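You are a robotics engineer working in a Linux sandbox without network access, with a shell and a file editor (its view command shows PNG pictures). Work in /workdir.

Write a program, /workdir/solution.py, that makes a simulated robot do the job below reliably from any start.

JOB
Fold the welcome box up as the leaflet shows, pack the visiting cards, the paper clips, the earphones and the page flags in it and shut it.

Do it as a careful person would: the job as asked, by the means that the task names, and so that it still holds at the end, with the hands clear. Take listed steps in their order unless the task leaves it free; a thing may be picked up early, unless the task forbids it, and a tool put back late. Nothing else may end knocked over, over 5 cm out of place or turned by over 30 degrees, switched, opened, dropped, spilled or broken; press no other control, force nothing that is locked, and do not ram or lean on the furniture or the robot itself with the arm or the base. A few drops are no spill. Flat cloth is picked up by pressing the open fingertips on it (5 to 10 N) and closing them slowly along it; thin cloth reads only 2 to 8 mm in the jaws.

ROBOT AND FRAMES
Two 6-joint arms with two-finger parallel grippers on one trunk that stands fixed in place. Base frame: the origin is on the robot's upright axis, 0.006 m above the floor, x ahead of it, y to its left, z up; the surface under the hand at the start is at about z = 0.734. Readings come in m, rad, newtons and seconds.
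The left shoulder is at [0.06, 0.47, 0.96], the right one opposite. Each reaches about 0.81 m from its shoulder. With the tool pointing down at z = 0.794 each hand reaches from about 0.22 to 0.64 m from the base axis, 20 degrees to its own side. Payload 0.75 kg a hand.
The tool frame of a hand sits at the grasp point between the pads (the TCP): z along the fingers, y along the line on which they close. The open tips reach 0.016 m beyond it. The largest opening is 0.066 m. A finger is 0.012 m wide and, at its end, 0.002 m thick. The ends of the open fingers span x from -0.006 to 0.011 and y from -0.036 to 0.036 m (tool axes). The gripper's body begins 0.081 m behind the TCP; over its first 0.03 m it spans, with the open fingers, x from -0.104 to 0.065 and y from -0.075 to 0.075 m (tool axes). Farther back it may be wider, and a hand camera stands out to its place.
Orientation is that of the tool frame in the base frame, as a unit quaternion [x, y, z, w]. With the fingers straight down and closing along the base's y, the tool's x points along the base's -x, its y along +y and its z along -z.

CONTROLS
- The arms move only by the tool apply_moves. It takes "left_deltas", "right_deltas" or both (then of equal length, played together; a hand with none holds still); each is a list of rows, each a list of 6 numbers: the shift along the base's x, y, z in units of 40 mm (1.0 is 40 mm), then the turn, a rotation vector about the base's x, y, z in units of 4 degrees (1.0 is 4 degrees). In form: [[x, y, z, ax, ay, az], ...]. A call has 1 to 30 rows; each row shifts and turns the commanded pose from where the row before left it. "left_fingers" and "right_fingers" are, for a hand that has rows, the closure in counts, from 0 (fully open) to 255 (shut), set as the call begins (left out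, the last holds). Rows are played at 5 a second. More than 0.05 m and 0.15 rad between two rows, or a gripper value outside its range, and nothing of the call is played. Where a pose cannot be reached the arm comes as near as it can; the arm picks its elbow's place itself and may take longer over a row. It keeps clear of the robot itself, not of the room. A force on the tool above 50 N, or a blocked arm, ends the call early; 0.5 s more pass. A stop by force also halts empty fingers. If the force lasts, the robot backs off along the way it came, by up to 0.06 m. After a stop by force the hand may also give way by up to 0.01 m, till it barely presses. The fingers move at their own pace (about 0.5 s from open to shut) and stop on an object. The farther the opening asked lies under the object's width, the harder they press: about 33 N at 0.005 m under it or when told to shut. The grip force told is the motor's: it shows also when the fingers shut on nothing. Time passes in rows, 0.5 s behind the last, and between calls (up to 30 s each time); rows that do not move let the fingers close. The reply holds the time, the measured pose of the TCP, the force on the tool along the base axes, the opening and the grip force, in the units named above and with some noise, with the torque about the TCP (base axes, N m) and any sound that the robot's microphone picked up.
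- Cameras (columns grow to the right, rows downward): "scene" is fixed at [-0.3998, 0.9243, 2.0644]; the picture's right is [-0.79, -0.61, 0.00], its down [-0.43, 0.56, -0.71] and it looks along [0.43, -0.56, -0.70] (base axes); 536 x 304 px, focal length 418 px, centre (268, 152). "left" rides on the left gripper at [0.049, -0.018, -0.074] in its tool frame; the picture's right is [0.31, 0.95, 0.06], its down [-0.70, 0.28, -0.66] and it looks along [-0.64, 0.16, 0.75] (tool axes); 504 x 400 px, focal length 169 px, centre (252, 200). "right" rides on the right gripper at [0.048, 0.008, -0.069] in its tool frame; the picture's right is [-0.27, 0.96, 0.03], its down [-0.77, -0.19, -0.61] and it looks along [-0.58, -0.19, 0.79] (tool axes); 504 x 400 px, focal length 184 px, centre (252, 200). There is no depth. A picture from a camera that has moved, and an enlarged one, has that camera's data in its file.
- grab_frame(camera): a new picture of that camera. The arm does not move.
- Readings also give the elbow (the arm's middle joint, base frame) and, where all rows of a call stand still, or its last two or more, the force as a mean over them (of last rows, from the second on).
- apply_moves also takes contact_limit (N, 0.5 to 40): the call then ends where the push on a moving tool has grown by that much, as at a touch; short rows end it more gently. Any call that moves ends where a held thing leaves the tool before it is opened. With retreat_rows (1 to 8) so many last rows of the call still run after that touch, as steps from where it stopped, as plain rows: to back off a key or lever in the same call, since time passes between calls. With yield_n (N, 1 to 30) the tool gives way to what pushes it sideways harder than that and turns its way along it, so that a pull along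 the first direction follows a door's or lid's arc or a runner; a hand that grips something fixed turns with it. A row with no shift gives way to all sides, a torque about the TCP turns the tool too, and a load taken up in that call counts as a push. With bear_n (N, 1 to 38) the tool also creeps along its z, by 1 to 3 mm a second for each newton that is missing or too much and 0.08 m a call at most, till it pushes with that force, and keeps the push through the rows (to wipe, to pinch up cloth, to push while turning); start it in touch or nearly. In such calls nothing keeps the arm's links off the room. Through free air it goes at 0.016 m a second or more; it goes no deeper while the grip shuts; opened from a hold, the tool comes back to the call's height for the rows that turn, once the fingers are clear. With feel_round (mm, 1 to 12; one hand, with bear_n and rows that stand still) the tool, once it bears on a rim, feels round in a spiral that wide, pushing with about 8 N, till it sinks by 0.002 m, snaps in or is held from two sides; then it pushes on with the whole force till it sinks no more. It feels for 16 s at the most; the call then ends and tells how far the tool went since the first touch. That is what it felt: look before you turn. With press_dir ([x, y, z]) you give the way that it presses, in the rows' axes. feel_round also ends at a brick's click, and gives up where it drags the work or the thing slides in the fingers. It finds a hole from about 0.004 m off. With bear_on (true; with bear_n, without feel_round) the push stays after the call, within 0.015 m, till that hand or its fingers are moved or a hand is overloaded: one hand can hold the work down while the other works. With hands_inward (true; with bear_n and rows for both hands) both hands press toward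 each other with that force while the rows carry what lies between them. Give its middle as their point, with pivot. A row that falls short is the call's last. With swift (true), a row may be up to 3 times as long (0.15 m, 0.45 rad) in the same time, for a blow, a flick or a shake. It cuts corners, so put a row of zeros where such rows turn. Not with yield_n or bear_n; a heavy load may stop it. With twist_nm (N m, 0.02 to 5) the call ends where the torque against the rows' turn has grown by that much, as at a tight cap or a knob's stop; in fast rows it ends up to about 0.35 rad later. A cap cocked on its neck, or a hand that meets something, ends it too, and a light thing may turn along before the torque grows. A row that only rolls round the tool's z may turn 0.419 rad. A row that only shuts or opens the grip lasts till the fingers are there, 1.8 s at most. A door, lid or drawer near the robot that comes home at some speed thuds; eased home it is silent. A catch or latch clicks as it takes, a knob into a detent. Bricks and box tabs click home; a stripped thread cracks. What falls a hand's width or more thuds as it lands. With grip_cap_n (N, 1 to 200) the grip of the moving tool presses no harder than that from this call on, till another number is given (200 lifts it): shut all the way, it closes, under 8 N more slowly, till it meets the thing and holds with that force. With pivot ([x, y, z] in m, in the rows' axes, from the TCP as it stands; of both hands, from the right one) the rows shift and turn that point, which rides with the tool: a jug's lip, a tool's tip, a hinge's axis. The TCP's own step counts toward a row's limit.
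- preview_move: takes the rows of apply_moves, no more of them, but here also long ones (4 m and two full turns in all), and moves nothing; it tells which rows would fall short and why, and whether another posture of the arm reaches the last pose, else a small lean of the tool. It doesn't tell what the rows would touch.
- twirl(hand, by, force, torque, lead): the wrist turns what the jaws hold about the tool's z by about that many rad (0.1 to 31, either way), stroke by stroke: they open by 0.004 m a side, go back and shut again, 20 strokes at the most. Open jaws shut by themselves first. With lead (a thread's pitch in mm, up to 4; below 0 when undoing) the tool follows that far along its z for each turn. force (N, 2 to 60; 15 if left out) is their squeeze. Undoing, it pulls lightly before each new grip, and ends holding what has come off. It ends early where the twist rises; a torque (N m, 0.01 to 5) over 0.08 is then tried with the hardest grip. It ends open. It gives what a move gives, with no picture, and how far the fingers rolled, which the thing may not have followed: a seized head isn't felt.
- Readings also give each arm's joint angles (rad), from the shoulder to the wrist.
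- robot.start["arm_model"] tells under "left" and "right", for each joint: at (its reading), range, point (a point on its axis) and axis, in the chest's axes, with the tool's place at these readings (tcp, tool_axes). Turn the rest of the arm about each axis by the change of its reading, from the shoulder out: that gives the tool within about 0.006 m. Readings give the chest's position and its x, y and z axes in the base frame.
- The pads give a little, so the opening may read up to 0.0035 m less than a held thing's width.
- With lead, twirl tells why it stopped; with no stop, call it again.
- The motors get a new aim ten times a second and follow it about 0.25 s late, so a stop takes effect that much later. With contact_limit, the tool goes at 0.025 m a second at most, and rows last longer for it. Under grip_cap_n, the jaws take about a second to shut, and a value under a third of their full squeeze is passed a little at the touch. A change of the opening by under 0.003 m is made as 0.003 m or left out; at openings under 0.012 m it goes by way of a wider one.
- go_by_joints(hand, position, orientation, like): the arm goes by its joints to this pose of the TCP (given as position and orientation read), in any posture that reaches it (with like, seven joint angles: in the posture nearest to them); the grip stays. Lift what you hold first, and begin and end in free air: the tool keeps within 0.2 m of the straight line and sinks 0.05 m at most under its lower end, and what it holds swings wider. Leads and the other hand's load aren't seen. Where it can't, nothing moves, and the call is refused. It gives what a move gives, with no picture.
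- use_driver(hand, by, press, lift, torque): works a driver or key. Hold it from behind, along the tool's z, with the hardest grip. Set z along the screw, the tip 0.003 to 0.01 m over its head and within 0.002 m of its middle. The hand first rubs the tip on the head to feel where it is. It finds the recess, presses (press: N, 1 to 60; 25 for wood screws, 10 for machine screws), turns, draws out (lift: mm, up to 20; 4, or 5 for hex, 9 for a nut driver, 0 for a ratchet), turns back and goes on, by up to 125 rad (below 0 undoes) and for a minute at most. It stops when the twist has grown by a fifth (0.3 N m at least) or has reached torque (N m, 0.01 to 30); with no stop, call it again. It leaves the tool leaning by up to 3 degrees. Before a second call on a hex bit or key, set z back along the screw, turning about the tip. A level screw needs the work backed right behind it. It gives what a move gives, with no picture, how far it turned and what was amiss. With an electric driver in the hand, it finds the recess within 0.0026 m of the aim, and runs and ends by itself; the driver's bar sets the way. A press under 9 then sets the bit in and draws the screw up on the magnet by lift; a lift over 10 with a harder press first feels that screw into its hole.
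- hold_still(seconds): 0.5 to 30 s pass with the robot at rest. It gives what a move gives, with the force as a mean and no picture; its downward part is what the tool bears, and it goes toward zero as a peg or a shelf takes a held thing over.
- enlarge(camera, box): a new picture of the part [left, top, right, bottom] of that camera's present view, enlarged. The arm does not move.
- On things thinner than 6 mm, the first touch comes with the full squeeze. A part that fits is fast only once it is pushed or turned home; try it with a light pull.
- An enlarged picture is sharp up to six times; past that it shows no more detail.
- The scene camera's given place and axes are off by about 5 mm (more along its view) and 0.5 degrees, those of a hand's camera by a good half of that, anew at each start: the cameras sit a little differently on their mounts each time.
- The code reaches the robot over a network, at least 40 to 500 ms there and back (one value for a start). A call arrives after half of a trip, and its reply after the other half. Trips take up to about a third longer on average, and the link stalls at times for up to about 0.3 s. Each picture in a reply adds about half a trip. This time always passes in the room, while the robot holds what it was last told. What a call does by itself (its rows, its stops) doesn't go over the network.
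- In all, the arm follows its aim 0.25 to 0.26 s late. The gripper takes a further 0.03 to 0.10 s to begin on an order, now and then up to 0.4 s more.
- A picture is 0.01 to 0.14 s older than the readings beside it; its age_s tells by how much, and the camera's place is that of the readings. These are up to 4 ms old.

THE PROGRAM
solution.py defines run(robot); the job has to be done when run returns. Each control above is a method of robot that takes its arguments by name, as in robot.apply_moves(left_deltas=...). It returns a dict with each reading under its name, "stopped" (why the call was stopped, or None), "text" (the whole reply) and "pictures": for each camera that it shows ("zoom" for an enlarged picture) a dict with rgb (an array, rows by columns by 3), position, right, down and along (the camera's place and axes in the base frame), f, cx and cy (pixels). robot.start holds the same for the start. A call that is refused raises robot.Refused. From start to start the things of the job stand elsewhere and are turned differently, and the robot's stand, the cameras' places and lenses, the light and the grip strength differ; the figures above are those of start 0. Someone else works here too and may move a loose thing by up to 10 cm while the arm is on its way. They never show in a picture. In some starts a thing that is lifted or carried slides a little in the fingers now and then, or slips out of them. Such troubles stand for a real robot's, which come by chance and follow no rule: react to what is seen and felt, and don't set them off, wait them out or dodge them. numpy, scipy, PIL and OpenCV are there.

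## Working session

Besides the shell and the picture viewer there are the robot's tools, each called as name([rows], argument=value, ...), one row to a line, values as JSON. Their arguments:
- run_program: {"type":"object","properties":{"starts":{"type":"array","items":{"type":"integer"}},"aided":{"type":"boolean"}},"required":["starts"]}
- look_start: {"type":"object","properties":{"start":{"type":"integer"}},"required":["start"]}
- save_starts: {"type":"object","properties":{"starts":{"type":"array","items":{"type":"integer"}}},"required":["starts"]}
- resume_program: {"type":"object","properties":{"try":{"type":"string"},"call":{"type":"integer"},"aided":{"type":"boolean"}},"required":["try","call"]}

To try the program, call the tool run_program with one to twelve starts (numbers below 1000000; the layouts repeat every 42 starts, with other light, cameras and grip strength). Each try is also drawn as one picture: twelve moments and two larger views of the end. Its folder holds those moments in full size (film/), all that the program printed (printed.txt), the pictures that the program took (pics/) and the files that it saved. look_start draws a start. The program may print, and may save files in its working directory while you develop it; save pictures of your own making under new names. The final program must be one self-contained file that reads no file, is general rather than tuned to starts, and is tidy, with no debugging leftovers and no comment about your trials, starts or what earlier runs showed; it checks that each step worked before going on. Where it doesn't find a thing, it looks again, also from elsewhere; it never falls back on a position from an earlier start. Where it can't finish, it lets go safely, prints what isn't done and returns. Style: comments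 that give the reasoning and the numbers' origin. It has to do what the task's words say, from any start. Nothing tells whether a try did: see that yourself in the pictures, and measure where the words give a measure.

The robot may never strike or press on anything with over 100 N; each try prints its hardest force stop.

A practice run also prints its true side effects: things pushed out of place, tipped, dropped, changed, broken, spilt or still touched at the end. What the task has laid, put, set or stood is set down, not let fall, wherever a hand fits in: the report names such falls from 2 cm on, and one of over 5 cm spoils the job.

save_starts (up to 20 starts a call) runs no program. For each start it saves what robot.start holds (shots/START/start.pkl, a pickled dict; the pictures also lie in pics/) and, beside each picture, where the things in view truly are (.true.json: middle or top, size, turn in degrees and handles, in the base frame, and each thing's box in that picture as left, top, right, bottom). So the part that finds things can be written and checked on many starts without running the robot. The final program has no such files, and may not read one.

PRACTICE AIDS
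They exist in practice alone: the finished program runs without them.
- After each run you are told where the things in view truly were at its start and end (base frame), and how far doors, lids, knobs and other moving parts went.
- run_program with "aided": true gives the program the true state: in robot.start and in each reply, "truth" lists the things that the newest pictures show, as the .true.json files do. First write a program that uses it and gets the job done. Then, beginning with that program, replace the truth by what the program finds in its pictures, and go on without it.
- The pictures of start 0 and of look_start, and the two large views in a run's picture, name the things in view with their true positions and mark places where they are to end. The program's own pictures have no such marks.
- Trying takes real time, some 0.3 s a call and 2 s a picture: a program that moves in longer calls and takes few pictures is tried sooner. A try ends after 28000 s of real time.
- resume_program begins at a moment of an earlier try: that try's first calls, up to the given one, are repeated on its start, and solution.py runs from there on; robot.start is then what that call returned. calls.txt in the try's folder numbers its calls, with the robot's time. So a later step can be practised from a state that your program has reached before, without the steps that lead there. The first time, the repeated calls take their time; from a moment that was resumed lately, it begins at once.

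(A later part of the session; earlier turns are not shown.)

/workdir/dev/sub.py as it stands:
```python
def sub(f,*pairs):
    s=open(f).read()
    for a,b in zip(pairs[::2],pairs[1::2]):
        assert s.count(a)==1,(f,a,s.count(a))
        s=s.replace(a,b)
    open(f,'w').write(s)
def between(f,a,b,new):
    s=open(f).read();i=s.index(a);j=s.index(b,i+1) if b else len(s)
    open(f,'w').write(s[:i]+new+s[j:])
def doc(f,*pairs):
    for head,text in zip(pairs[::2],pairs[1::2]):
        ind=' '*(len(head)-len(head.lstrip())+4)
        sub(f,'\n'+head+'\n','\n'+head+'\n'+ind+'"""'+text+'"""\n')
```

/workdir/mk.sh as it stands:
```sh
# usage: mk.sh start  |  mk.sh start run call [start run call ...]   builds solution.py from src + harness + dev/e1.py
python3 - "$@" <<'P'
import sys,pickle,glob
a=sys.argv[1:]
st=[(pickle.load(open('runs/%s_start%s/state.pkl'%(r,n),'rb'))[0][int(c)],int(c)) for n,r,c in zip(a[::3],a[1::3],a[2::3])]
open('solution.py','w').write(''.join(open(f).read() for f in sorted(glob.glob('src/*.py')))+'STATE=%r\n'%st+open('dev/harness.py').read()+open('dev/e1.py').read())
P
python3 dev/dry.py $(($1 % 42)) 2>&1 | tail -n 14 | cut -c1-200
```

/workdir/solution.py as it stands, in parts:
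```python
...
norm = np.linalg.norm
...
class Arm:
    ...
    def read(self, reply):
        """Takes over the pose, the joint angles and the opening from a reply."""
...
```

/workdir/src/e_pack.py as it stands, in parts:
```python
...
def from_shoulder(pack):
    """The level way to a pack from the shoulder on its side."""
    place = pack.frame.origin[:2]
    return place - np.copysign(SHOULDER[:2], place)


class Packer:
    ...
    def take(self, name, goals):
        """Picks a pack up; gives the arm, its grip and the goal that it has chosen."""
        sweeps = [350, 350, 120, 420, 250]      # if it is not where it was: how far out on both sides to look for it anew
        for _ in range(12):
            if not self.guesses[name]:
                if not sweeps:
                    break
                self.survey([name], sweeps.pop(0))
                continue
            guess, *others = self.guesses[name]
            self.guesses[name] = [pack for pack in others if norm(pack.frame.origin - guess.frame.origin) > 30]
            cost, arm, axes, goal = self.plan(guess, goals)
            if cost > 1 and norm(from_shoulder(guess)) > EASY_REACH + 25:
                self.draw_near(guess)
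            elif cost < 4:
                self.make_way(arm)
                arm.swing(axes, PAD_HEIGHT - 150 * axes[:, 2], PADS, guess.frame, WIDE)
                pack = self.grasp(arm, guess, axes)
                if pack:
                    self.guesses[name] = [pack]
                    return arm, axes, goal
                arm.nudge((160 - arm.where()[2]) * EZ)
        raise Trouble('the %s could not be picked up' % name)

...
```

```bash
cd /workdir && python3 - <<'EOF'
exec(open('dev/sub.py').read())
sub('src/e_pack.py','if cost > 1 and norm(from_shoulder(guess))','if cost > 2 and norm(from_shoulder(guess))')
EOF
sh mk.sh 3; tail -5 solution.py; cat dev/harness.py
```

```text
WARN 108 fold_sides.fold hands 8 table 15 platform 95 [-64, 55, 32] [0, -52, 3]
    v = _sl(self, flap); A = s.ang(); s.f.write('%d MEASURE sight=%.0f/%.0f\n' % (s.n, v, A.get('LID', 0) + A.get('BW', 0) - 90)); return v
Job.sight_lid = _sight
def experiment(job):
    if job.home: Job.look = Job.make_room = lambda self: 0
    job.do()

# ---- dev harness
import pickle, sys
np.set_printoptions(precision=1, suppress=True, linewidth=200)
CAL = {16: dict(left=[-5.9, 4.0, -7.5, 23.8, -9.2, 23.7, -0.0, -6.0, -5.2, -2.9, -2.5, 0.1, -2.8, 2.0, -1.2, -0.1, 0.0, -2.8, -5.9], right=[-13.4, 1.5, -7.8, 46.3, -12.1, -42.3, 4.7, -0.4, -3.6, -0.8, -3.7, -0.1, -3.4, -4.0, -3.7, 0.0, -0.0, -4.9, -2.4], box=([0.3665, -0.0171, 0.7478], -2.35)),
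 12: dict(left=[13.5, 0.9, -0.4, -47.7, 16.0, -32.5, 1.2, -2.1, 1.1, -3.9, -4.3, 0.6, 2.4, -2.4, -2.8, 0.1, -0.2, -3.3, -6.0], right=[5.3, 1.7, 1.4, -21.4, 4.4, 67.2, 1.1, 3.0, -2.5, -2.4, -2.5, 0.3, 1.4, 1.1, 0.2, 0.0, -0.3, -4.5, -4.0], box=([0.4034, -0.0115, 0.7418], -13.2))}
SHORT = {'left side': 'LS', 'right side': 'RS', 'left front ear': 'LF', 'right front ear': 'RF', 'left back ear': 'LB', 'right back ear': 'RB', 'front wall': 'FW', 'wall top': 'WT', 'inner wall': 'IW', 'back wall': 'BW', 'lid': 'LID', 'left lid wing': 'LW', 'right lid wing': 'RW', 'lid flap': 'FL'}
def _box(x0, x1, y0, y1, z0, z1, st=8):
    g = np.stack(np.meshgrid(*[np.linspace(a, b, int(abs(b - a) / st) + 2) for a, b in ((x0, x1), (y0, y1), (z0, z1))], indexing='ij'), -1)
    m = np.ones(g.shape[:3], bool); m[1:-1, 1:-1, 1:-1] = False
    return g[m]
_BODY = np.vstack([_box(-18, 20, -75, 75, -98, -72), _box(38, 72, -30, 30, -105, -65), _box(-112, -36, -23, 23, -135, -95), _box(-36, 22, -35, 35, -200, -100)])
def _cloud(arm, o):
    P = Posture(arm.side, joint_angles(arm.side, arm.tcp, arm.axes)); T, R, pt = P.tcp, P.axes, P.joint_points; f = []
    for s in range(0, 89, 4):
        for y in (o + .1 * s, o + min(.47 * s, 17 + .3 * (s - 36), 25.5)):
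            for x in np.linspace(max(-2 - .36 * s, -26), min(8 + .3 * s, 28), 4): f += [(x, y, 16 - s), (x, -y, 16 - s)]
    a = (pt[3] + (pt[2] - pt[3]) * np.linspace(0, 1, 20)[:, None])[:, None] + np.vstack([np.eye(3), -np.eye(3)]) * 30
    return T + np.array(f) @ R.T, np.vstack([T + _BODY @ R.T, a.reshape(-1, 3)])
import io
class _P(pickle.Pickler):
    def persistent_id(p, o): return 'spy' if type(o) is Spy else 'ZERO' if type(o) is View else o.__name__ if isinstance(o, type) and globals().get(o.__name__) is o else None
def freeze(o):
    b = io.BytesIO(); _P(b).dump(o); return b.getvalue()
class Spy:
    """wraps the robot: counts calls, logs, saves state"""
    def __init__(s, robot):
        s.robot = robot; s.start = robot.start; s.Refused = robot.Refused; s.n = 0; s.job = None; s.states = {}; s.th = {}; s.old = []; s.oldbox = ''
        s.dry = type(robot).__name__ == 'Dry'; s.f = open('/dev/null' if s.dry else 'log.txt', 'w'); s.note(robot.start); s.r = robot.start; s.op = {}; s.pics = []
    def note(s, r):
        t = r.get('truth') or []
        if isinstance(t, dict): t = t['things']
        s.fresh = {x['name']: x for x in t}; s.th.update(s.fresh)
    def ang(s): return {b: s.th['welcome box ' + a]['now'] for a, b in SHORT.items() if 'welcome box ' + a in s.th}
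    def frame(s):
        f = s.job.rig.frame; yaw = f.yaw
        if s.dry or 'welcome box' not in s.th: return f
        c = np.array(s.th['welcome box']['centre']) * 1000
        for n, sg, off in (('back wall', 0, (0, 81.5)), ('front wall', 180, (0, -81.6)), ('left side', 90, (-86.5, 0)), ('right side', -90, (86.5, 0))):
            if 'welcome box ' + n in s.fresh:
                t = s.fresh['welcome box ' + n]; a = t['axis']; yaw = np.degrees(np.arctan2(a[1], a[0])) - sg
                if 'welcome box' not in s.fresh: c = np.array(t['pivot']) * 1000 - turn(EZ, yaw) @ [*off, 0]
                yaw = (yaw + 90) % 180 - 90; break
        return Frame([c[0], c[1], f.origin[2]], yaw, f.hand)
    def changes(s):
        now = ['%s%.0f' % kv for kv in s.ang().items() if abs(kv[1]) > .5]; A = s.ang()
        if A.get('IW', 0) > 55 and (s.job.rig.sounds.count('click') < 2 or 'click' in s.r.get('text', '')):
            c = np.cumsum([A['FW'], A['WT'], A['IW']]); now.append('tab%.1f,%.1f' % (-81.6 - cos(c) @ [49.3, 6.5, 49.9], 1.5 + sin(c) @ [49.3, 6.5, 49.9]))
        o = ' '.join(a for a in now if a not in s.old); s.old = now
        if 'welcome box' in s.th:
            f = s.frame(); g = s.job.rig.frame; v = ' box%.0f,%.0f,%.0f' % (*g.from_base(f.origin)[:2], (f.yaw - g.yaw) * g.hand) + (' tilt%d' % s.th['welcome box']['tilt'] if s.th['welcome box']['tilt'] else '')
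            v = v.replace('-0', '0')
            if v != s.oldbox: o += v
            s.oldbox = v
        return o
    def __getattr__(s, name):
        def call(**k):
            r = getattr(s.robot, name)(**k); s.n += 1; s.note(r); s.k = k
            if name in ('grab_frame', 'enlarge'):
                s.f.write('%d %s %s %s\n' % (s.n, s.caller(), name, k['camera'])); s.pics.append(dict(n=s.n, caller=s.caller(), ang=s.ang(), th=dict(s.th), reply={**{a: b for a, b in r.items() if a not in ('truth', 'text')}, 'pictures': {c: {a: b for a, b in p.items() if a != 'rgb'} for c, p in r['pictures'].items()}}, job=None if s.dry else freeze(s.job)))
            else: s.r = r
            return r
        return call
    def caller(s):
        f = sys._getframe(2); o = []
        while f and len(o) < 2:
            if type(f.f_locals.get('self')).__name__ not in ('Arm', 'Rig') and f.f_code.co_name not in ('_take', 'call', 'sweep', '<lambda>', 'g'): o.append(f.f_code.co_name)
            elif f.f_code.co_name in ('settle', 'touch', 'press', 'insist', 'give_way'): o.append(f.f_code.co_name)
            if f.f_code.co_name == 'run': break
            f = f.f_back
        return '.'.join(o[::-1])
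    def close(s):
        s.states[s.n] = freeze(s.job); s.f.close()
        if not s.dry: pickle.dump((s.states, s.pics), open('state.pkl', 'wb'))
_take0, _set0, _follow0 = Rig.take, Arm.set_aim, Rig.follow
def _take(self, reply):
    s = self.robot
    if s.dry:
        for a in self.arms:
            P = Posture(a.side, a.q_aim); reply.update({a.name + '_position': P.tcp / 1000, a.name + '_orientation': Rotation.from_matrix(P.axes).as_quat(), a.name + '_joint angles': np.insert(a.q_aim, 2, 0), a.name + '_opening': max(s.op.get(a.name, 66), 8) / 1000})
    n = len(self.sounds); _take0(self, reply)
    if 'camera' in s.k: return
    arms = [a for a in self.arms if a.name + '_deltas' in s.k]; arms = [a for a in arms if a is not self.holder] or arms; o = ''
    for a in arms: o += ' %s %.0f,%.0f,%.1f e%.0f,%.0f,%.0f' % (a.name[0].upper(), *a.where(), *(a.where() - a.aim().point)) + (' f%.0f,%.0f,%.0f' % tuple(a.aim().force) if a.force.any() else '') + ' F%.0f,%.0f,%.0f' % tuple(-np.array(reply[a.name + '_wrist_force']) @ self.frame.axes) + (' w%.1f' % a.opening if a.name + '_fingers' in s.k else '')
    s.f.write('%d %s%s %s %s%s\n' % (s.n, s.caller(), o.replace('-0,', '0,'), s.changes(), ' '.join(self.sounds[n:]), ' STOP ' + reply['stopped'][:70] if reply['stopped'] else ' '.join(l for l in reply['text'].splitlines() if not l.startswith(('left_', 'right_', 'chest', 'clock', 'heard', 'truth')) and 'joints allow' not in l)[:200])); s.f.flush()
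def _set(self, point, axes, force):
    _set0(self, point, axes, force); s = self.rig.robot; q = self.q_aim
    if (q[2] < .35 or q[2] > 3.05 or q[4] < .25 or q[4] > 2.15 or abs(q[3]) > 3 or abs(q[5]) > 3 or q[1] > 1.18) and s.__dict__.get('w1') != s.n: s.w1 = s.n; print(s.n, 'UNREACH', s.caller(), self.name, self.aim().point.round(), q.round(2).tolist(), file=sys.stdout if s.dry else s.f)
    if s.dry:
        from scipy.spatial import cKDTree
        C = [_cloud(a, s.op.get(a.name, 66) / 2) for a in self.rig.arms]
        if len(C) < 2: return
        d = cKDTree(np.vstack(C[0])).query(np.vstack(C[1]))[0].min(); z = min(c[1][:, 2].min() for c in C) - self.rig.frame.origin[2]
        pf = min(np.maximum(c[1][:, 0] - 185, c[1][:, 2] - 830).min() for c in C)
        if min(d, z + 5, pf) < 10 and s.__dict__.get('w2') != s.n: s.w2 = s.n; print('WARN', s.n, s.caller(), 'hands %d table %d platform %d' % (d, z, pf), *[a.aim().point.round().astype(int).tolist() for a in self.rig.arms])
def _follow(self, paths, step=30.0, openings=None, **k):
    for a, w in (openings or {}).items(): self.robot.op[a.name] = w
    _follow0(self, paths, step, openings, **k)
Rig.take, Arm.set_aim, Rig.follow = _take, _set, _follow
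def _saving(f):
    def g(self, *a, **k):
        f(self, *a, **k); s = self.robot
        if not s.dry: s.states[s.n] = freeze(s.job)
    return g
Rig.play, Rig.wait = _saving(Rig.play), _saving(Rig.wait)
def say(job, tag):
    s = job.rig.robot; print(s.n, tag, 't%.0f' % s.r['clock'], ' '.join('%s%.0f' % kv for kv in s.ang().items() if abs(kv[1]) > .5))
def shot(job, size=350, at=(0, 0, 30)):
    s = job.rig.robot
    if 'sc' not in s.__dict__: s.sc = s.grab_frame(camera='scene')['pictures']['scene']
    p = s.sc; d = job.rig.frame.to_base(at) / 1000 - p['position']; z = d @ p['along']; u, v = p['cx'] + p['f'] * (d @ p['right']) / z, p['cy'] + p['f'] * (d @ p['down']) / z; h = size / 2000 * p['f'] / z
    s.enlarge(camera='scene', box=[int(max(0, u - h * 1.76)), int(max(0, v - h)), int(min(536, u + h * 1.76)), int(min(304, v + h))])
def given(job, n):
    c = CAL[n]; job.rig.frame = Frame(np.array(c['box'][0]) * 1000, c['box'][1]); job.rig.frame = job.rig.robot.frame()
    for a in job.rig.arms:
        x = np.array(c[a.name]); a.zero = x[:6] / 1000; a.give = np.r_[0, x[15:], 0] / 1000; a.shift = x[12:15]; a.aim_here()
def run(robot):
    s = Spy(robot)
    if s.dry: Arm.touch = lambda self, direction=-EZ, reach=8: self.nudge(6 * unit(direction)) or True
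    if s.dry: Job.drag = lambda self, within=0: setattr(self.rig, 'frame', self.home); Job.bear_on_wall = lambda self, n: self.back.go(RIDGE_HAND, RIDGE, force=-36 * bearing(-18))
    if s.dry:
        def take(self, name, goals):
            g = self.guesses[name][0]; cost, arm, axes, goal = self.plan(g, goals); print('WARN plan', name, arm.name, round(cost, 2), axes[:, 2].round(2), goal.origin, goal.yaw)
            arm.swing(axes, PAD_HEIGHT - 150 * axes[:, 2], PADS, g.frame, WIDE); arm.go(axes, PAD_HEIGHT, tip=PADS, frame=g.frame, opening=g.size[1]); return arm, axes, goal
        Packer.take, Packer.survey, Packer.clear, Eyes.fit_errors = take, lambda *a: 0, lambda *a: 0, lambda *a: 0
    if s.dry and not STATE: Job.pack = lambda self: 0
    if STATE:
        class U(pickle.Unpickler):
            def persistent_load(u, n): return s if n == 'spy' else globals()[n]
        jobs = [(U(io.BytesIO(b)).load(), c) for b, c in STATE]
        job, CALL = jobs[0] if s.dry else min(jobs, key=lambda j: sum(norm(a.reading[0] - 1000 * np.array(robot.start[a.name + '_position'])) for a in j[0].rig.arms)); job.rig.robot = s
        if not hasattr(job, 'angles'): job.angles = job.eyes.angles = defaultdict(float, job.eyes.angles)
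        for a in job.rig.arms: a.__dict__.setdefault('laden', False)
        job.__dict__.setdefault('foothold', job.rig.holder and job.rig.holder.where()); job.packer.__dict__.setdefault('fetched', {}); job.packer.__dict__.setdefault('pushed', set())
        if not s.dry:
            for a in job.rig.arms: a.read(robot.start)
    else: job = Job(Rig(s)); CALL = 0
    s.job = job; s.n = CALL
    if not s.dry: getattr(sys.stdout, 'reconfigure', dict)(line_buffering=True)
    try: experiment(job)
    except Exception as e:
        if s.dry: raise
        import traceback; traceback.print_exc(file=s.f); print('CRASH', s.n, repr(e)[:150])
    finally: s.close()
def _track(job): job.rig.frame = job.rig.robot.frame()
Job.track = _track
_etrack, _emeasure = Eyes.track, Eyes.measure
def _et(self, *a, **k):
    s = self.rig.robot
    if s.dry: return True
    f = _etrack(self, *a, **k)
    g = s.frame(); h = self.rig.frame
    s.f.write('%d TRACK %s err %.0f,%.0f,%.1f at %.0f,%.0f,%.0f t%.0f\n' % (s.n, f, *(h.origin - g.origin)[:2], h.yaw - g.yaw, *h.origin[:2], h.yaw, s.r['clock'])); return f
def _em(self, views, names):
    s = self.rig.robot
    if s.dry: return
    _emeasure(self, views, names); h = self.rig.frame.hand
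    s.f.write('%d MEASURE %s\n' % (s.n, ' '.join('%s=%.0f/%.0f' % (short(n, h), self.angles[n], s.ang().get(short(n, h), -99)) for n in names)))
Eyes.measure = _em
_clear = Job.stand_clear
def _sc(self):
    import traceback
    s = self.rig.robot
    if sys.exc_info()[0]:
        s.f.write('%d TROUBLE %r\n' % (s.n, sys.exc_info()[1]))
        if sys.exc_info()[0] is not Trouble: traceback.print_exc(file=sys.stdout if s.dry else s.f)
    _clear(self)
Job.stand_clear = _sc
_insp = Job.inspect
def _in(self, *a, **k):
    v = _insp(self, *a, **k); s = self.rig.robot
    if not s.dry: s.states[s.n] = freeze(s.job)
    return v
Job.inspect = _in
def short(n, hand):
    if isinstance(n, str): return SHORT.get(n, 'FL')
    return SHORT[('right ' if n[1] * hand > 0 else 'left ') + n[0].replace('wing', 'lid wing')]
Eyes.track = _et
_gl = Eyes.glance
def _eg(self, arm):
    s = self.rig.robot
    if s.dry: return
    _gl(self, arm); g = s.frame(); h = self.rig.frame
    s.f.write('%d TRACK glance err %.0f,%.0f,%.1f\n' % (s.n, *(h.origin - g.origin)[:2], h.yaw - g.yaw))
Eyes.glance = _eg
_fp = find_pack
def find_pack(views, name, frame, span):
    p = _fp(views, name, frame, span); s = views[0].arm.rig.robot
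    if not s.dry and span[0] < 160 and name in s.th:
        t = s.th[name]; s.f.write('%d PACK %s %d/%d %.2f err %.0f,%.0f,%.0f size %.0f,%.0f\n' % (s.n, name[-5:], len(views), span[0], p.score, *(p.frame.origin[:2] - 1000 * np.array(t['centre'][:2])), (p.frame.yaw - t['yaw'] + 45) % 90 - 45, *(np.sort(p.size[:2]) - 1000 * np.sort(t['size'][:2]))))
    return p
_sl = Job.sight_lid
def _sight(self, flap):
    s = self.rig.robot
    if s.dry:
        self.front.go(FLAP_HAND, (0, -115, self.front.where()[2]), (0, -110, 35), tip=FOREMOST, step=8); return {94: 81, 90: 90}.get(flap, 62)
    v = _sl(self, flap); A = s.ang(); s.f.write('%d MEASURE sight=%.0f/%.0f\n' % (s.n, v, A.get('LID', 0) + A.get('BW', 0) - 90)); return v
Job.sight_lid = _sight
```

```bash
cd /workdir && grep -n "cost > " src/e_pack.py solution.py && ls runs | tail -3
```

```text
src/e_pack.py:86:            if cost > 2 and norm(from_shoulder(guess)) > EASY_REACH + 25:
solution.py:1804:            if cost > 2 and norm(from_shoulder(guess)) > EASY_REACH + 25:
085_start29
085_start30
085_start31
```

run_program(starts=[22,24,27,20], aided=true)

```text
start 22: the program ran to its end; ended at 2333 s after 1032 calls; force stops 0; side effects: none; picture: runs/086_start22/film.png
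truly, at the start (base frame, m): welcome box middle [0.432, 0.004, 0.746], turned -12.0 degrees; visiting cards middle [0.409, -0.303, 0.754], turned 120.0 degrees; welcome box inside top [0.432, 0.006, 0.747], turned -12.0 degrees; paper clips middle [0.41, 0.373, 0.755], turned 4.0 degrees; earphones middle [0.712, -0.364, 0.756], turned 122.0 degrees; page flags middle [0.605, 0.355, 0.753], turned 161.0 degrees; welcome box left back ear middle [0.344, 0.13, 0.746], turned to 0.0 degrees (shut 90.0, open 0.0); welcome box left lid wing middle [0.376, 0.231, 0.746], turned to 0.0 degrees (shut 90.0, open 0.0); welcome box left side middle [0.323, 0.027, 0.746], turned to 0.0 degrees (shut 90.0, open 0.0); welcome box back wall middle [0.453, 0.108, 0.746], turned to -0.0 degrees (shut 90.0, open 0.0); welcome box lid middle [0.474, 0.207, 0.746], turned to 0.0 degrees (shut 90.0, open 0.0); welcome box left front ear middle [0.301, -0.078, 0.746], turned to -0.0 degrees (shut 90.0, open 0.0); welcome box inner wall middle [0.399, -0.154, 0.746], turned to 0.0 degrees (shut 90.0, open 0.0); welcome box wall top middle [0.404, -0.127, 0.746], turned to -0.0 degrees (shut 90.0, open 0.0); welcome box front wall middle [0.41, -0.1, 0.746], turned to -0.0 degrees (shut 90.0, open 0.0); welcome box lid flap middle [0.494, 0.301, 0.746], turned to 0.0 degrees (shut 90.0, open 0.0)
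truly, at the end (base frame, m): welcome box middle [0.412, -0.009, 0.746], turned 1.0 degrees; visiting cards middle [0.44, -0.033, 0.757], turned -179.0 degrees; welcome box inside top [0.412, -0.008, 0.747], turned 1.0 degrees; paper clips middle [0.372, 0.036, 0.758], turned 1.0 degrees; page flags middle [0.365, -0.034, 0.756], turned -89.0 degrees; fuse carrier middle [0.332, 0.608, 0.765], turned -97.0 degrees; fuse module middle [0.413, 0.611, 0.762], turned -90.0 degrees; fuse block middle [0.332, 0.608, 0.754], turned -97.0 degrees; mains module middle [0.579, 0.573, 0.762], turned -68.0 degrees; end block middle [0.364, 0.681, 0.759], turned -128.0 degrees; welcome box wall top middle [0.413, -0.088, 0.795], turned to 89.9 degrees (shut 90.0, open 0.0); welcome box front wall middle [0.413, -0.091, 0.77], turned to 89.4 degrees (shut 90.0, open 0.0); welcome box inner wall middle [0.413, -0.084, 0.771], turned to 89.3 degrees (shut 90.0, open 0.0); welcome box lid flap middle [0.413, -0.08, 0.777], turned to 87.7 degrees (shut 90.0, open 0.0); welcome box back wall middle [0.411, 0.073, 0.77], turned to 87.4 degrees (shut 90.0, open 0.0); welcome box left back ear middle [0.352, 0.069, 0.771], turned to 89.4 degrees (shut 90.0, open 0.0)
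truly, parts that move: welcome box left back ear turns from 90 (shut) to 0 (open) degrees: 0 at the start, 0 to 145.7 on the way, 89.4 at the end; welcome box left lid wing turns from 90 (shut) to 0 (open) degrees: 0 at the start, 0 to 156.4 on the way, 93.6 at the end; welcome box left side turns from 90 (shut) to 0 (open) degrees: 0 at the start, 0 to 131.2 on the way, 89.4 at the end; welcome box back wall turns from 90 (shut) to 0 (open) degrees: -0 at the start, -0.2 to 90.5 on the way, 87.4 at the end; welcome box lid turns from 90 (shut) to 0 (open) degrees: 0 at the start, -1.2 to 91.9 on the way, 91.9 at the end; welcome box left front ear turns from 90 (shut) to 0 (open) degrees: -0 at the start, -13.9 to 145.1 on the way, 89.6 at the end; welcome box inner wall turns from 90 (shut) to 0 (open) degrees: 0 at the start, -0.3 to 111.6 on the way, 89.3 at the end; welcome box wall top turns from 90 (shut) to 0 (open) degrees: -0 at the start, -0 to 97.7 on the way, 89.9 at the end
Trouble: a panel has jammed against the finger
Trouble: the right arm cannot reach that far
Trouble: the right arm cannot reach that far
The box is folded, packed and shut.

start 24: the program ran to its end; ended at 2294 s after 861 calls; force stops 0; side effects: none; picture: runs/086_start24/film.png
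truly, at the start (base frame, m): welcome box middle [0.34, -0.078, 0.732], turned -4.0 degrees; visiting cards middle [0.569, 0.331, 0.741], turned -62.0 degrees; welcome box inside top [0.341, -0.076, 0.733], turned -4.0 degrees; paper clips middle [0.362, -0.44, 0.739], turned -129.0 degrees; earphones middle [0.649, 0.151, 0.741], turned 5.0 degrees; page flags middle [0.475, -0.369, 0.74], turned -25.0 degrees; welcome box lid middle [0.354, 0.129, 0.732], turned to 0.0 degrees (shut 90.0, open 0.0); welcome box back wall middle [0.347, 0.028, 0.732], turned to -0.0 degrees (shut 90.0, open 0.0); welcome box left lid wing middle [0.254, 0.138, 0.732], turned to 0.0 degrees (shut 90.0, open 0.0); welcome box left back ear middle [0.237, 0.035, 0.732], turned to 0.0 degrees (shut 90.0, open 0.0); welcome box right lid wing middle [0.455, 0.125, 0.732], turned to 0.0 degrees (shut 90.0, open 0.0); welcome box right back ear middle [0.458, 0.02, 0.732], turned to 0.0 degrees (shut 90.0, open 0.0); welcome box lid flap middle [0.36, 0.225, 0.732], turned to 0.0 degrees (shut 90.0, open 0.0); welcome box front wall middle [0.333, -0.184, 0.732], turned to -0.0 degrees (shut 90.0, open 0.0); welcome box wall top middle [0.332, -0.212, 0.732], turned to -0.0 degrees (shut 90.0, open 0.0); welcome box inner wall middle [0.33, -0.239, 0.732], turned to 0.0 degrees (shut 90.0, open 0.0)
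truly, at the end (base frame, m): welcome box middle [0.412, -0.003, 0.732], turned 1.0 degrees; visiting cards middle [0.432, 0.038, 0.744], turned 1.0 degrees; welcome box inside top [0.412, -0.001, 0.733], turned 1.0 degrees; paper clips middle [0.377, -0.034, 0.742], turned 2.0 degrees; earphones middle [0.45, -0.026, 0.744], turned 1.0 degrees; mains module middle [0.599, 0.454, 0.748], turned -93.0 degrees; welcome box wall top middle [0.414, -0.082, 0.781], turned to 89.8 degrees (shut 90.0, open 0.0); welcome box front wall middle [0.414, -0.085, 0.756], turned to 89.4 degrees (shut 90.0, open 0.0); welcome box back wall middle [0.41, 0.08, 0.756], turned to 87.3 degrees (shut 90.0, open 0.0); welcome box inner wall middle [0.414, -0.078, 0.756], turned to 89.4 degrees (shut 90.0, open 0.0); welcome box lid flap middle [0.414, -0.073, 0.763], turned to 87.9 degrees (shut 90.0, open 0.0); welcome box left back ear middle [0.351, 0.074, 0.756], turned to 89.5 degrees (shut 90.0, open 0.0); welcome box right back ear middle [0.469, 0.077, 0.756], turned to 89.4 degrees (shut 90.0, open 0.0); welcome box leaflet middle [0.679, -0.124, 0.863], turned -95.0 degrees; welcome box lid middle [0.412, 0.004, 0.782], turned to 91.6 degrees (shut 90.0, open 0.0)
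truly, parts that move: welcome box lid turns from 90 (shut) to 0 (open) degrees: 0 at the start, -1.5 to 91.6 on the way, 91.6 at the end; welcome box back wall turns from 90 (shut) to 0 (open) degrees: -0 at the start, -1.3 to 90.5 on the way, 87.3 at the end; welcome box left lid wing turns from 90 (shut) to 0 (open) degrees: 0 at the start, 0 to 153.3 on the way, 91.6 at the end; welcome box left back ear turns from 90 (shut) to 0 (open) degrees: 0 at the start, -0.2 to 147.5 on the way, 89.5 at the end; welcome box right lid wing turns from 90 (shut) to 0 (open) degrees: 0 at the start, 0 to 157.3 on the way, 94.1 at the end; welcome box right back ear turns from 90 (shut) to 0 (open) degrees: 0 at the start, 0 to 149.5 on the way, 89.4 at the end; welcome box lid flap turns from 90 (shut) to 0 (open) degrees: 0 at the start, 0 to 122.1 on the way, 87.9 at the end; welcome box front wall turns from 90 (shut) to 0 (open) degrees: -0 at the start, -0 to 93.8 on the way, 89.4 at the end
The box is folded, packed and shut.

start 27: the program ran to its end; ended at 2097 s after 932 calls; force stops 0; side effects: none; picture: runs/086_start27/film.png
truly, at the start (base frame, m): welcome box middle [0.402, -0.147, 0.733], turned 17.0 degrees; visiting cards middle [0.581, -0.366, 0.741], turned 135.0 degrees; welcome box inside top [0.402, -0.146, 0.734], turned 17.0 degrees; paper clips middle [0.401, -0.377, 0.741], turned -71.0 degrees; earphones middle [0.483, 0.273, 0.743], turned -117.0 degrees; page flags middle [0.38, 0.401, 0.74], turned 71.0 degrees; welcome box lid flap middle [0.316, 0.144, 0.733], turned to 0.0 degrees (shut 90.0, open 0.0); welcome box lid middle [0.343, 0.051, 0.733], turned to 0.0 degrees (shut 90.0, open 0.0); welcome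 box left front ear middle [0.326, -0.282, 0.733], turned to -0.0 degrees (shut 90.0, open 0.0); welcome box wall top middle [0.44, -0.276, 0.733], turned to -0.0 degrees (shut 90.0, open 0.0); welcome box front wall middle [0.432, -0.249, 0.733], turned to -0.0 degrees (shut 90.0, open 0.0); welcome box inner wall middle [0.448, -0.302, 0.733], turned to 0.0 degrees (shut 90.0, open 0.0); welcome box right lid wing middle [0.439, 0.083, 0.733], turned to 0.0 degrees (shut 90.0, open 0.0); welcome box left lid wing middle [0.246, 0.026, 0.733], turned to 0.0 degrees (shut 90.0, open 0.0); welcome box left side middle [0.295, -0.179, 0.733], turned to 0.0 degrees (shut 90.0, open 0.0); welcome box back wall middle [0.372, -0.046, 0.733], turned to -0.0 degrees (shut 90.0, open 0.0)
truly, at the end (base frame, m): welcome box middle [0.408, 0.003, 0.733], turned 0.0 degrees; visiting cards middle [0.429, -0.021, 0.744], turned -180.0 degrees; welcome box inside top [0.408, 0.005, 0.734], turned 0.0 degrees; paper clips middle [0.372, 0.048, 0.744], turned 0.0 degrees; earphones middle [0.441, 0.047, 0.746], turned -1.0 degrees; page flags middle [0.361, -0.021, 0.743], turned -90.0 degrees; fuse module middle [0.413, 0.5, 0.749], turned -43.0 degrees; fuse block middle [0.296, 0.446, 0.741], turned -41.0 degrees; mains module middle [0.492, 0.465, 0.749], turned -76.0 degrees; mains module middle [0.521, 0.542, 0.749], turned -100.0 degrees; end block middle [0.305, 0.591, 0.745], turned -115.0 degrees; welcome box wall top middle [0.408, -0.075, 0.782], turned to 90.1 degrees (shut 90.0, open 0.0); welcome box front wall middle [0.408, -0.078, 0.757], turned to 89.4 degrees (shut 90.0, open 0.0); welcome box back wall middle [0.408, 0.086, 0.757], turned to 88.9 degrees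 (shut 90.0, open 0.0); welcome box inner wall middle [0.408, -0.071, 0.758], turned to 89.0 degrees (shut 90.0, open 0.0); welcome box left back ear middle [0.349, 0.082, 0.757], turned to 89.5 degrees (shut 90.0, open 0.0)
truly, parts that move: welcome box lid flap turns from 90 (shut) to 0 (open) degrees: 0 at the start, 0 to 122.9 on the way, 87.1 at the end; welcome box lid turns from 90 (shut) to 0 (open) degrees: 0 at the start, -1.2 to 92.9 on the way, 92.9 at the end; welcome box left front ear turns from 90 (shut) to 0 (open) degrees: -0 at the start, -11.2 to 146.3 on the way, 89.6 at the end; welcome box wall top turns from 90 (shut) to 0 (open) degrees: -0 at the start, -0 to 98 on the way, 90.1 at the end; welcome box front wall turns from 90 (shut) to 0 (open) degrees: -0 at the start, -0 to 94 on the way, 89.4 at the end; welcome box inner wall turns from 90 (shut) to 0 (open) degrees: 0 at the start, -0.3 to 112.2 on the way, 89 at the end; welcome box right lid wing turns from 90 (shut) to 0 (open) degrees: 0 at the start, 0 to 157.5 on the way, 92.9 at the end; welcome box left lid wing turns from 90 (shut) to 0 (open) degrees: 0 at the start, 0 to 153.8 on the way, 90.5 at the end
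The box is folded, packed and shut.

start 20: the program ran to its end; ended at 1943 s after 913 calls; force stops 0; side effects: none; picture: runs/086_start20/film.png
truly, at the start (base frame, m): welcome box middle [0.354, -0.074, 0.741], turned -11.0 degrees; visiting cards middle [0.513, 0.268, 0.749], turned -110.0 degrees; welcome box inside top [0.355, -0.073, 0.742], turned -11.0 degrees; paper clips middle [0.365, 0.335, 0.749], turned -1.0 degrees; earphones middle [0.465, -0.436, 0.751], turned 20.0 degrees; page flags middle [0.346, -0.347, 0.748], turned -44.0 degrees; welcome box left lid wing middle [0.296, 0.152, 0.741], turned to 0.0 degrees (shut 90.0, open 0.0); welcome box lid middle [0.395, 0.129, 0.741], turned to -0.0 degrees (shut 90.0, open 0.0); welcome box left back ear middle [0.266, 0.051, 0.741], turned to 0.0 degrees (shut 90.0, open 0.0); welcome box back wall middle [0.375, 0.03, 0.741], turned to -0.0 degrees (shut 90.0, open 0.0); welcome box front wall middle [0.334, -0.179, 0.741], turned to 0.0 degrees (shut 90.0, open 0.0); welcome box lid flap middle [0.413, 0.223, 0.741], turned to -0.0 degrees (shut 90.0, open 0.0); welcome box wall top middle [0.328, -0.206, 0.741], turned to -0.0 degrees (shut 90.0, open 0.0); welcome box inner wall middle [0.323, -0.233, 0.741], turned to 0.0 degrees (shut 90.0, open 0.0); welcome box left front ear middle [0.224, -0.158, 0.741], turned to -0.0 degrees (shut 90.0, open 0.0); welcome box right lid wing middle [0.494, 0.112, 0.741], turned to 0.0 degrees (shut 90.0, open 0.0)
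truly, at the end (base frame, m): welcome box middle [0.402, 0.0, 0.741], turned 0.0 degrees; visiting cards middle [0.422, 0.034, 0.752], turned -180.0 degrees; welcome box inside top [0.402, 0.002, 0.742], turned 0.0 degrees; paper clips middle [0.363, -0.03, 0.752], turned -180.0 degrees; earphones middle [0.431, -0.028, 0.754], turned 180.0 degrees; page flags middle [0.355, 0.04, 0.751], turned 90.0 degrees; welcome box wall top middle [0.403, -0.078, 0.79], turned to 91.0 degrees (shut 90.0, open 0.0); welcome box front wall middle [0.403, -0.082, 0.766], turned to 89.4 degrees (shut 90.0, open 0.0); welcome box back wall middle [0.402, 0.082, 0.766], turned to 89.1 degrees (shut 90.0, open 0.0); welcome box inner wall middle [0.403, -0.075, 0.766], turned to 88.2 degrees (shut 90.0, open 0.0); welcome box left back ear middle [0.343, 0.078, 0.765], turned to 89.5 degrees (shut 90.0, open 0.0); welcome box right back ear middle [0.461, 0.079, 0.765], turned to 89.5 degrees (shut 90.0, open 0.0); welcome box lid middle [0.402, 0.006, 0.787], turned to 93.1 degrees (shut 90.0, open 0.0)
truly, parts that move: welcome box left lid wing turns from 90 (shut) to 0 (open) degrees: 0 at the start, 0 to 151.2 on the way, 90.3 at the end; welcome box lid turns from 90 (shut) to 0 (open) degrees: -0 at the start, -1.9 to 93.1 on the way, 93.1 at the end; welcome box left back ear turns from 90 (shut) to 0 (open) degrees: 0 at the start, 0 to 149.3 on the way, 89.5 at the end; welcome box back wall turns from 90 (shut) to 0 (open) degrees: -0 at the start, -1.3 to 90.6 on the way, 89.1 at the end; welcome box front wall turns from 90 (shut) to 0 (open) degrees: 0 at the start, 0 to 94.8 on the way, 89.4 at the end; welcome box lid flap turns from 90 (shut) to 0 (open) degrees: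 -0 at the start, -0 to 123 on the way, 86.9 at the end; welcome box wall top turns from 90 (shut) to 0 (open) degrees: -0 at the start, -0 to 98.1 on the way, 91 at the end; welcome box inner wall turns from 90 (shut) to 0 (open) degrees: 0 at the start, -0.3 to 110.5 on the way, 88.2 at the end
The box is folded, packed and shut.
```

```bash
cd /workdir && grep -n "TROUBLE\|UNREACH\|draw_near" runs/086_start22/log.txt | cut -c1-200; echo; grep -n "TROUBLE\|UNREACH\|draw_near" runs/086_start24/log.txt | cut -c1-200; cat l.sh
```

```text
626:570 TROUBLE Trouble('a panel has jammed against the finger')
784:715 take.draw_near R 265,-367,121.3 e2,-3,0 F-10,-1,2 w29.7  
785:716 take.draw_near R 353,-352,32.9 e3,-3,0 F13,1,-3  
786:717 draw_near.settle R 354,-351,33.2 e4,-2,1 F13,2,-2  
787:718 draw_near.settle R 348,-347,30.0 e-2,3,-3 F2,-1,-0  
788:719 draw_near.settle R 349,-351,32.0 e-1,-2,-0 F11,2,-2  
789:720 draw_near.settle R 351,-352,34.6 e1,-2,2 F9,2,-1  
790:720 UNREACH take.draw_near right [ 272. -362.   12.] [0.15, 0.85, 1.37, 0.02, 0.24, -0.05]
791:721 take.draw_near R 262,-367,21.1 e1,-3,-16 F-8,-1,4  
792:722 take.draw_near R 262,-367,39.5 e1,-2,2 F-7,-1,4  
793:723 take.draw_near R 262,-367,121.5 e1,-2,4 F-1,0,3  
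808:737 TROUBLE Trouble('the right arm cannot reach that far')
843:769 TROUBLE Trouble('the right arm cannot reach that far')
878:801 UNREACH move.take right [ 207. -302.  149.] [0.42, 1.13, 0.28, -0.41, 1.8, -1.51]

803:720 take.draw_near L 202,167,120.6 e-1,-3,4 F8,-4,-1 w29.8  
804:721 take.draw_near L 283,122,35.0 e-2,-2,2 F13,-8,-2  
805:722 draw_near.settle L 284,122,35.3 e0,-2,3 F15,-8,-2  
806:723 draw_near.settle L 286,123,34.0 e1,-2,1 F14,-8,-3  
807:724 draw_near.settle L 285,123,30.4 e0,-2,-2 F-9,5,0  
808:725 draw_near.settle L 284,126,29.3 e0,1,-3 F-1,1,-0  
809:725 UNREACH take.draw_near left [285. 125.  28.] [0.51, 1.19, 0.71, -0.04, 0.52, -0.03]
810:726 take.draw_near L 200,170,19.3 e4,-3,-18 F-8,4,4  box1,3,1 
811:727 take.draw_near L 196,172,42.7 e-1,-1,5 F-7,5,4 BW39 
812:727 UNREACH take.draw_near left [197. 173.  64.] [0.51, 0.74, 1.48, -0.05, 0.19, -0.02]
813:728 take.draw_near L 196,172,121.0 e-1,-1,3 F0,-1,4  
# usage: l.sh from to [run]   lines of the newest log (without settling and looking)
d=${3:+runs/$3/}; d=${d:-$(ls -d runs/*/ | tail -n 1)}; awk -v a=$1 -v b=$2 '$1>=a && $1<=b' ${d}log.txt | grep -v "settle\|grab_frame\|inspect L\|inspect R\|park.visit" | sed 's/experiment\.//; s/^\([0-9]*\) [a-z_]*\./\1 /; s/  */ /g' | cut -c1-170
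```

```bash
cd /workdir && sh l.sh 556 600 086_start22; echo ....; sh l.sh 700 830 086_start22
```

```text
557 TRACK True err -2,2,0.7 at 414,-113,4 t1303
557 MEASURE RW=90/91
558 fold L -127,249,80.9 e1,1,1 F-3,5,2 w65.8 
559 fold L -129,249,6.2 e0,1,2 F0,-1,-2 
563 fold L -117,248,16.1 e-6,0,-1 f5,0,1 F10,-4,3 LW29 box1,-3,-1 tilt3 
564 fold L -115,248,19.5 e-11,0,-3 f3,0,3 F11,-6,2 LW34 
565 insist L -113,248,21.5 e-9,0,-1 f5,0,5 F14,-9,0 LW38 box1,-4,-1 tilt3 
566 insist L -97,244,31.8 e7,-4,10 f7,0,7 F7,-3,0 LW68 
567 insist L -90,243,33.4 e14,-5,11 f5,0,5 F3,-2,0 LW78 
568 insist L -93,243,33.2 e12,-5,11 f3,0,3 F-1,1,2 LW75 
569 insist L -97,243,32.6 e7,-5,10 f1,0,1 F2,0,1 LW69 
570 insist L -101,243,31.4 e3,-5,9 f-1,0,-1 F0,1,-1 LW62 
570 TROUBLE Trouble('a panel has jammed against the finger')
571 stand_clear L -101,244,31.9 e0,1,1 F4,-3,3 w66.0 
572 stand_clear L -101,244,31.9 e0,1,1 F3,-4,3 
573 stand_clear L -98,244,129.0 e3,0,-0 F0,0,3 LW40 
576 stand_clear R -2,154,1.9 e1,0,1 F5,5,-7 w65.3 box2,-4,-1 tilt3 
577 stand_clear R -2,154,1.9 e1,0,1 F4,4,-7 
578 stand_clear R -3,154,130.7 e0,1,1 F-1,0,3 WT92 BW4 box1,-5,-1 
584 TRACK True err -4,4,0.5 at 412,-114,3 t1355
585 hold R 1,158,98.5 e1,2,-1 F6,7,-1 w65.6 box3,-4,0 
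586 hold R 2,159,9.9 e2,3,1 F5,5,-2 
589 touch R 0,156,2.4 e0,0,2 F6,6,-4 box3,-5,0 tilt3 
590 press R -1,155,1.5 e-1,-2,-1 f0,0,-32 F-3,-5,-27 box2,-6,0 tilt4 
594 TRACK True err -1,2,0.8 at 414,-118,4 t1375
595 fold L -128,250,78.8 e0,2,-1 F-4,3,0 w65.8 box0,-2,-1 tilt4 
596 fold L -130,250,4.6 e-1,2,1 F-1,1,-3 
....
701 visit L -66,352,249.7 e-2,-1,-0 F-6,2,-2 w65.6 
704 visit R 138,-352,253.8 e3,-3,4 F-3,0,1 w65.8 
706 visit R 36,-348,252.0 e1,0,2 F-7,0,-2 w65.8 
708 visit R -64,-349,251.1 e1,-1,1 F-5,-1,-0 w65.8 
714 TRACK True err -3,3,0.1 at 411,-2,0 t1656
715 draw_near R 265,-367,121.3 e2,-3,0 F-10,-1,2 w29.7 
716 draw_near R 353,-352,32.9 e3,-3,0 F13,1,-3 
720 UNREACH take.draw_near right [ 272. -362. 12.] [0.15, 0.85, 1.37, 0.02, 0.24, -0.05]
721 draw_near R 262,-367,21.1 e1,-3,-16 F-8,-1,4 
722 draw_near R 262,-367,39.5 e1,-2,2 F-7,-1,4 
723 draw_near R 262,-367,121.5 e1,-2,4 F-1,0,3 
724 visit L 135,349,247.9 e-1,-3,-2 F8,-3,2 w65.6 
726 visit L 35,350,250.2 e-1,-2,0 F-7,2,-2 w65.6 
728 visit L -67,349,250.4 e-3,-3,0 F-4,1,-1 w65.6 
731 visit R 136,-345,251.3 e1,3,1 F-2,0,3 w65.8 
733 visit R 37,-348,251.9 e2,0,2 F-7,-2,-2 w65.8 
735 visit R -65,-346,252.6 e0,2,3 F-4,0,-0 w65.8 
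737 TROUBLE Trouble('the right arm cannot reach that far')
738 stand_clear L -25,401,225.3 e0,0,2 F3,-1,3 w65.6 
739 stand_clear L -25,401,225.3 e0,0,2 F4,0,3 
740 stand_clear L -25,401,225.3 e0,0,2 F3,-1,3 
743 stand_clear R -20,-394,225.7 e4,1,3 F5,1,2 w65.8 
744 stand_clear R -20,-394,225.7 e4,1,3 F4,2,2 
745 stand_clear R -20,-394,225.7 e4,1,3 F4,1,1 
751 TRACK True err -4,3,0.1 at 410,-2,0 t1720
755 TRACK True err -4,3,0.1 at 410,-2,0 t1726
756 visit L 138,346,251.0 e1,-6,1 F7,-3,2 w65.6 
758 visit L 36,349,249.8 e-1,-3,-0 F-7,3,-1 w65.6 
760 visit L -67,351,248.9 e-3,-1,-1 F-5,1,-1 w65.6 
763 visit R 135,-349,252.7 e0,-1,3 F-10,-3,-2 w65.8 
765 visit R 35,-347,252.9 e0,1,3 F-7,-2,-2 w65.8 
767 visit R -65,-349,250.0 e1,-1,-0 F-6,-1,-1 w65.8 
769 TROUBLE Trouble('the right arm cannot reach that far')
770 stand_clear L -22,398,221.9 e1,-1,1 F4,-1,2 w65.6 
771 stand_clear L -22,398,221.9 e1,-1,1 F2,-1,1 
772 stand_clear L -22,398,221.9 e1,-1,1 F3,0,0 
775 stand_clear R -22,-396,222.6 e2,0,1 F5,1,2 w65.8 
776 stand_clear R -22,-396,222.6 e2,0,1 F6,1,3 
777 stand_clear R -22,-396,222.6 e2,0,1 F5,1,2 
783 TRACK True err -4,3,0.2 at 410,-2,0 t1768
787 TRACK True err -4,3,0.2 at 410,-2,0 t1774
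788 visit L 136,350,250.0 e-1,-2,0 F8,-2,4 w65.6 
790 visit L 35,353,249.1 e-1,1,-1 F-3,0,2 w65.6 
792 visit L -63,352,250.0 e0,0,-0 F-6,1,-1 w65.6 
795 visit R 136,-350,250.6 e1,-2,1 F-10,-2,-2 w65.8 
797 visit R 38,-348,249.3 e4,0,-1 F-7,-1,-1 w65.8 
799 visit R -64,-349,252.9 e2,-1,3 F-6,-1,-0 w65.8 
801 UNREACH move.take right [ 207. -302. 149.] [0.42, 1.13, 0.28, -0.41, 1.8, -1.51]
802 take R 205,-301,148.6 e-1,0,-0 F6,3,-1 w65.8 
803 look R 215,-338,93.5 e-1,-1,-1 F-15,-5,2 
804 PACK hones 1/20 0.86 err -1,5,1 size 2,1
805 look R 221,-359,42.0 e0,-1,-3 F6,1,-2 
806 PACK hones 1/20 0.83 err -1,5,1 size 2,1
807 grasp R 222,-361,38.9 e0,-1,-1 F1,-1,-3 w65.8 
811 grasp R 222,-359,12.5 e1,0,0 F12,4,-1 
812 grasp R 222,-359,12.2 e1,0,0 F11,4,-2 w52.6 
813 grasp R 222,-359,12.2 e1,0,0 F12,4,-1 w52.6 
814 carry R 223,-359,113.4 e1,1,1 F-10,-4,3 
815 carry R 37,-4,110.1 e-1,2,-2 F-6,-9,2 
816 carry R 37,-4,110.1 e-1,2,-2 F-6,-10,3 
817 TRACK glance err -4,2,0.2
818 carry R 37,17,75.0 e-1,4,1 F8,10,-0 box4,-2,0 
823 carry R 32,29,15.6 e-1,0,3 F5,9,-2 
824 carry R 32,29,17.4 e-1,0,4 F-2,-2,-0 w56.5 
825 carry R 32,29,17.4 e-1,0,4 F-2,-2,-0 
826 carry R 32,30,38.9 e-1,1,1 F-1,0,4 
827 carry R 38,-8,112.6 e0,-1,1 F-6,-8,2 
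828 carry R 38,-7,120.2 e0,0,1 F-1,-1,3 
```

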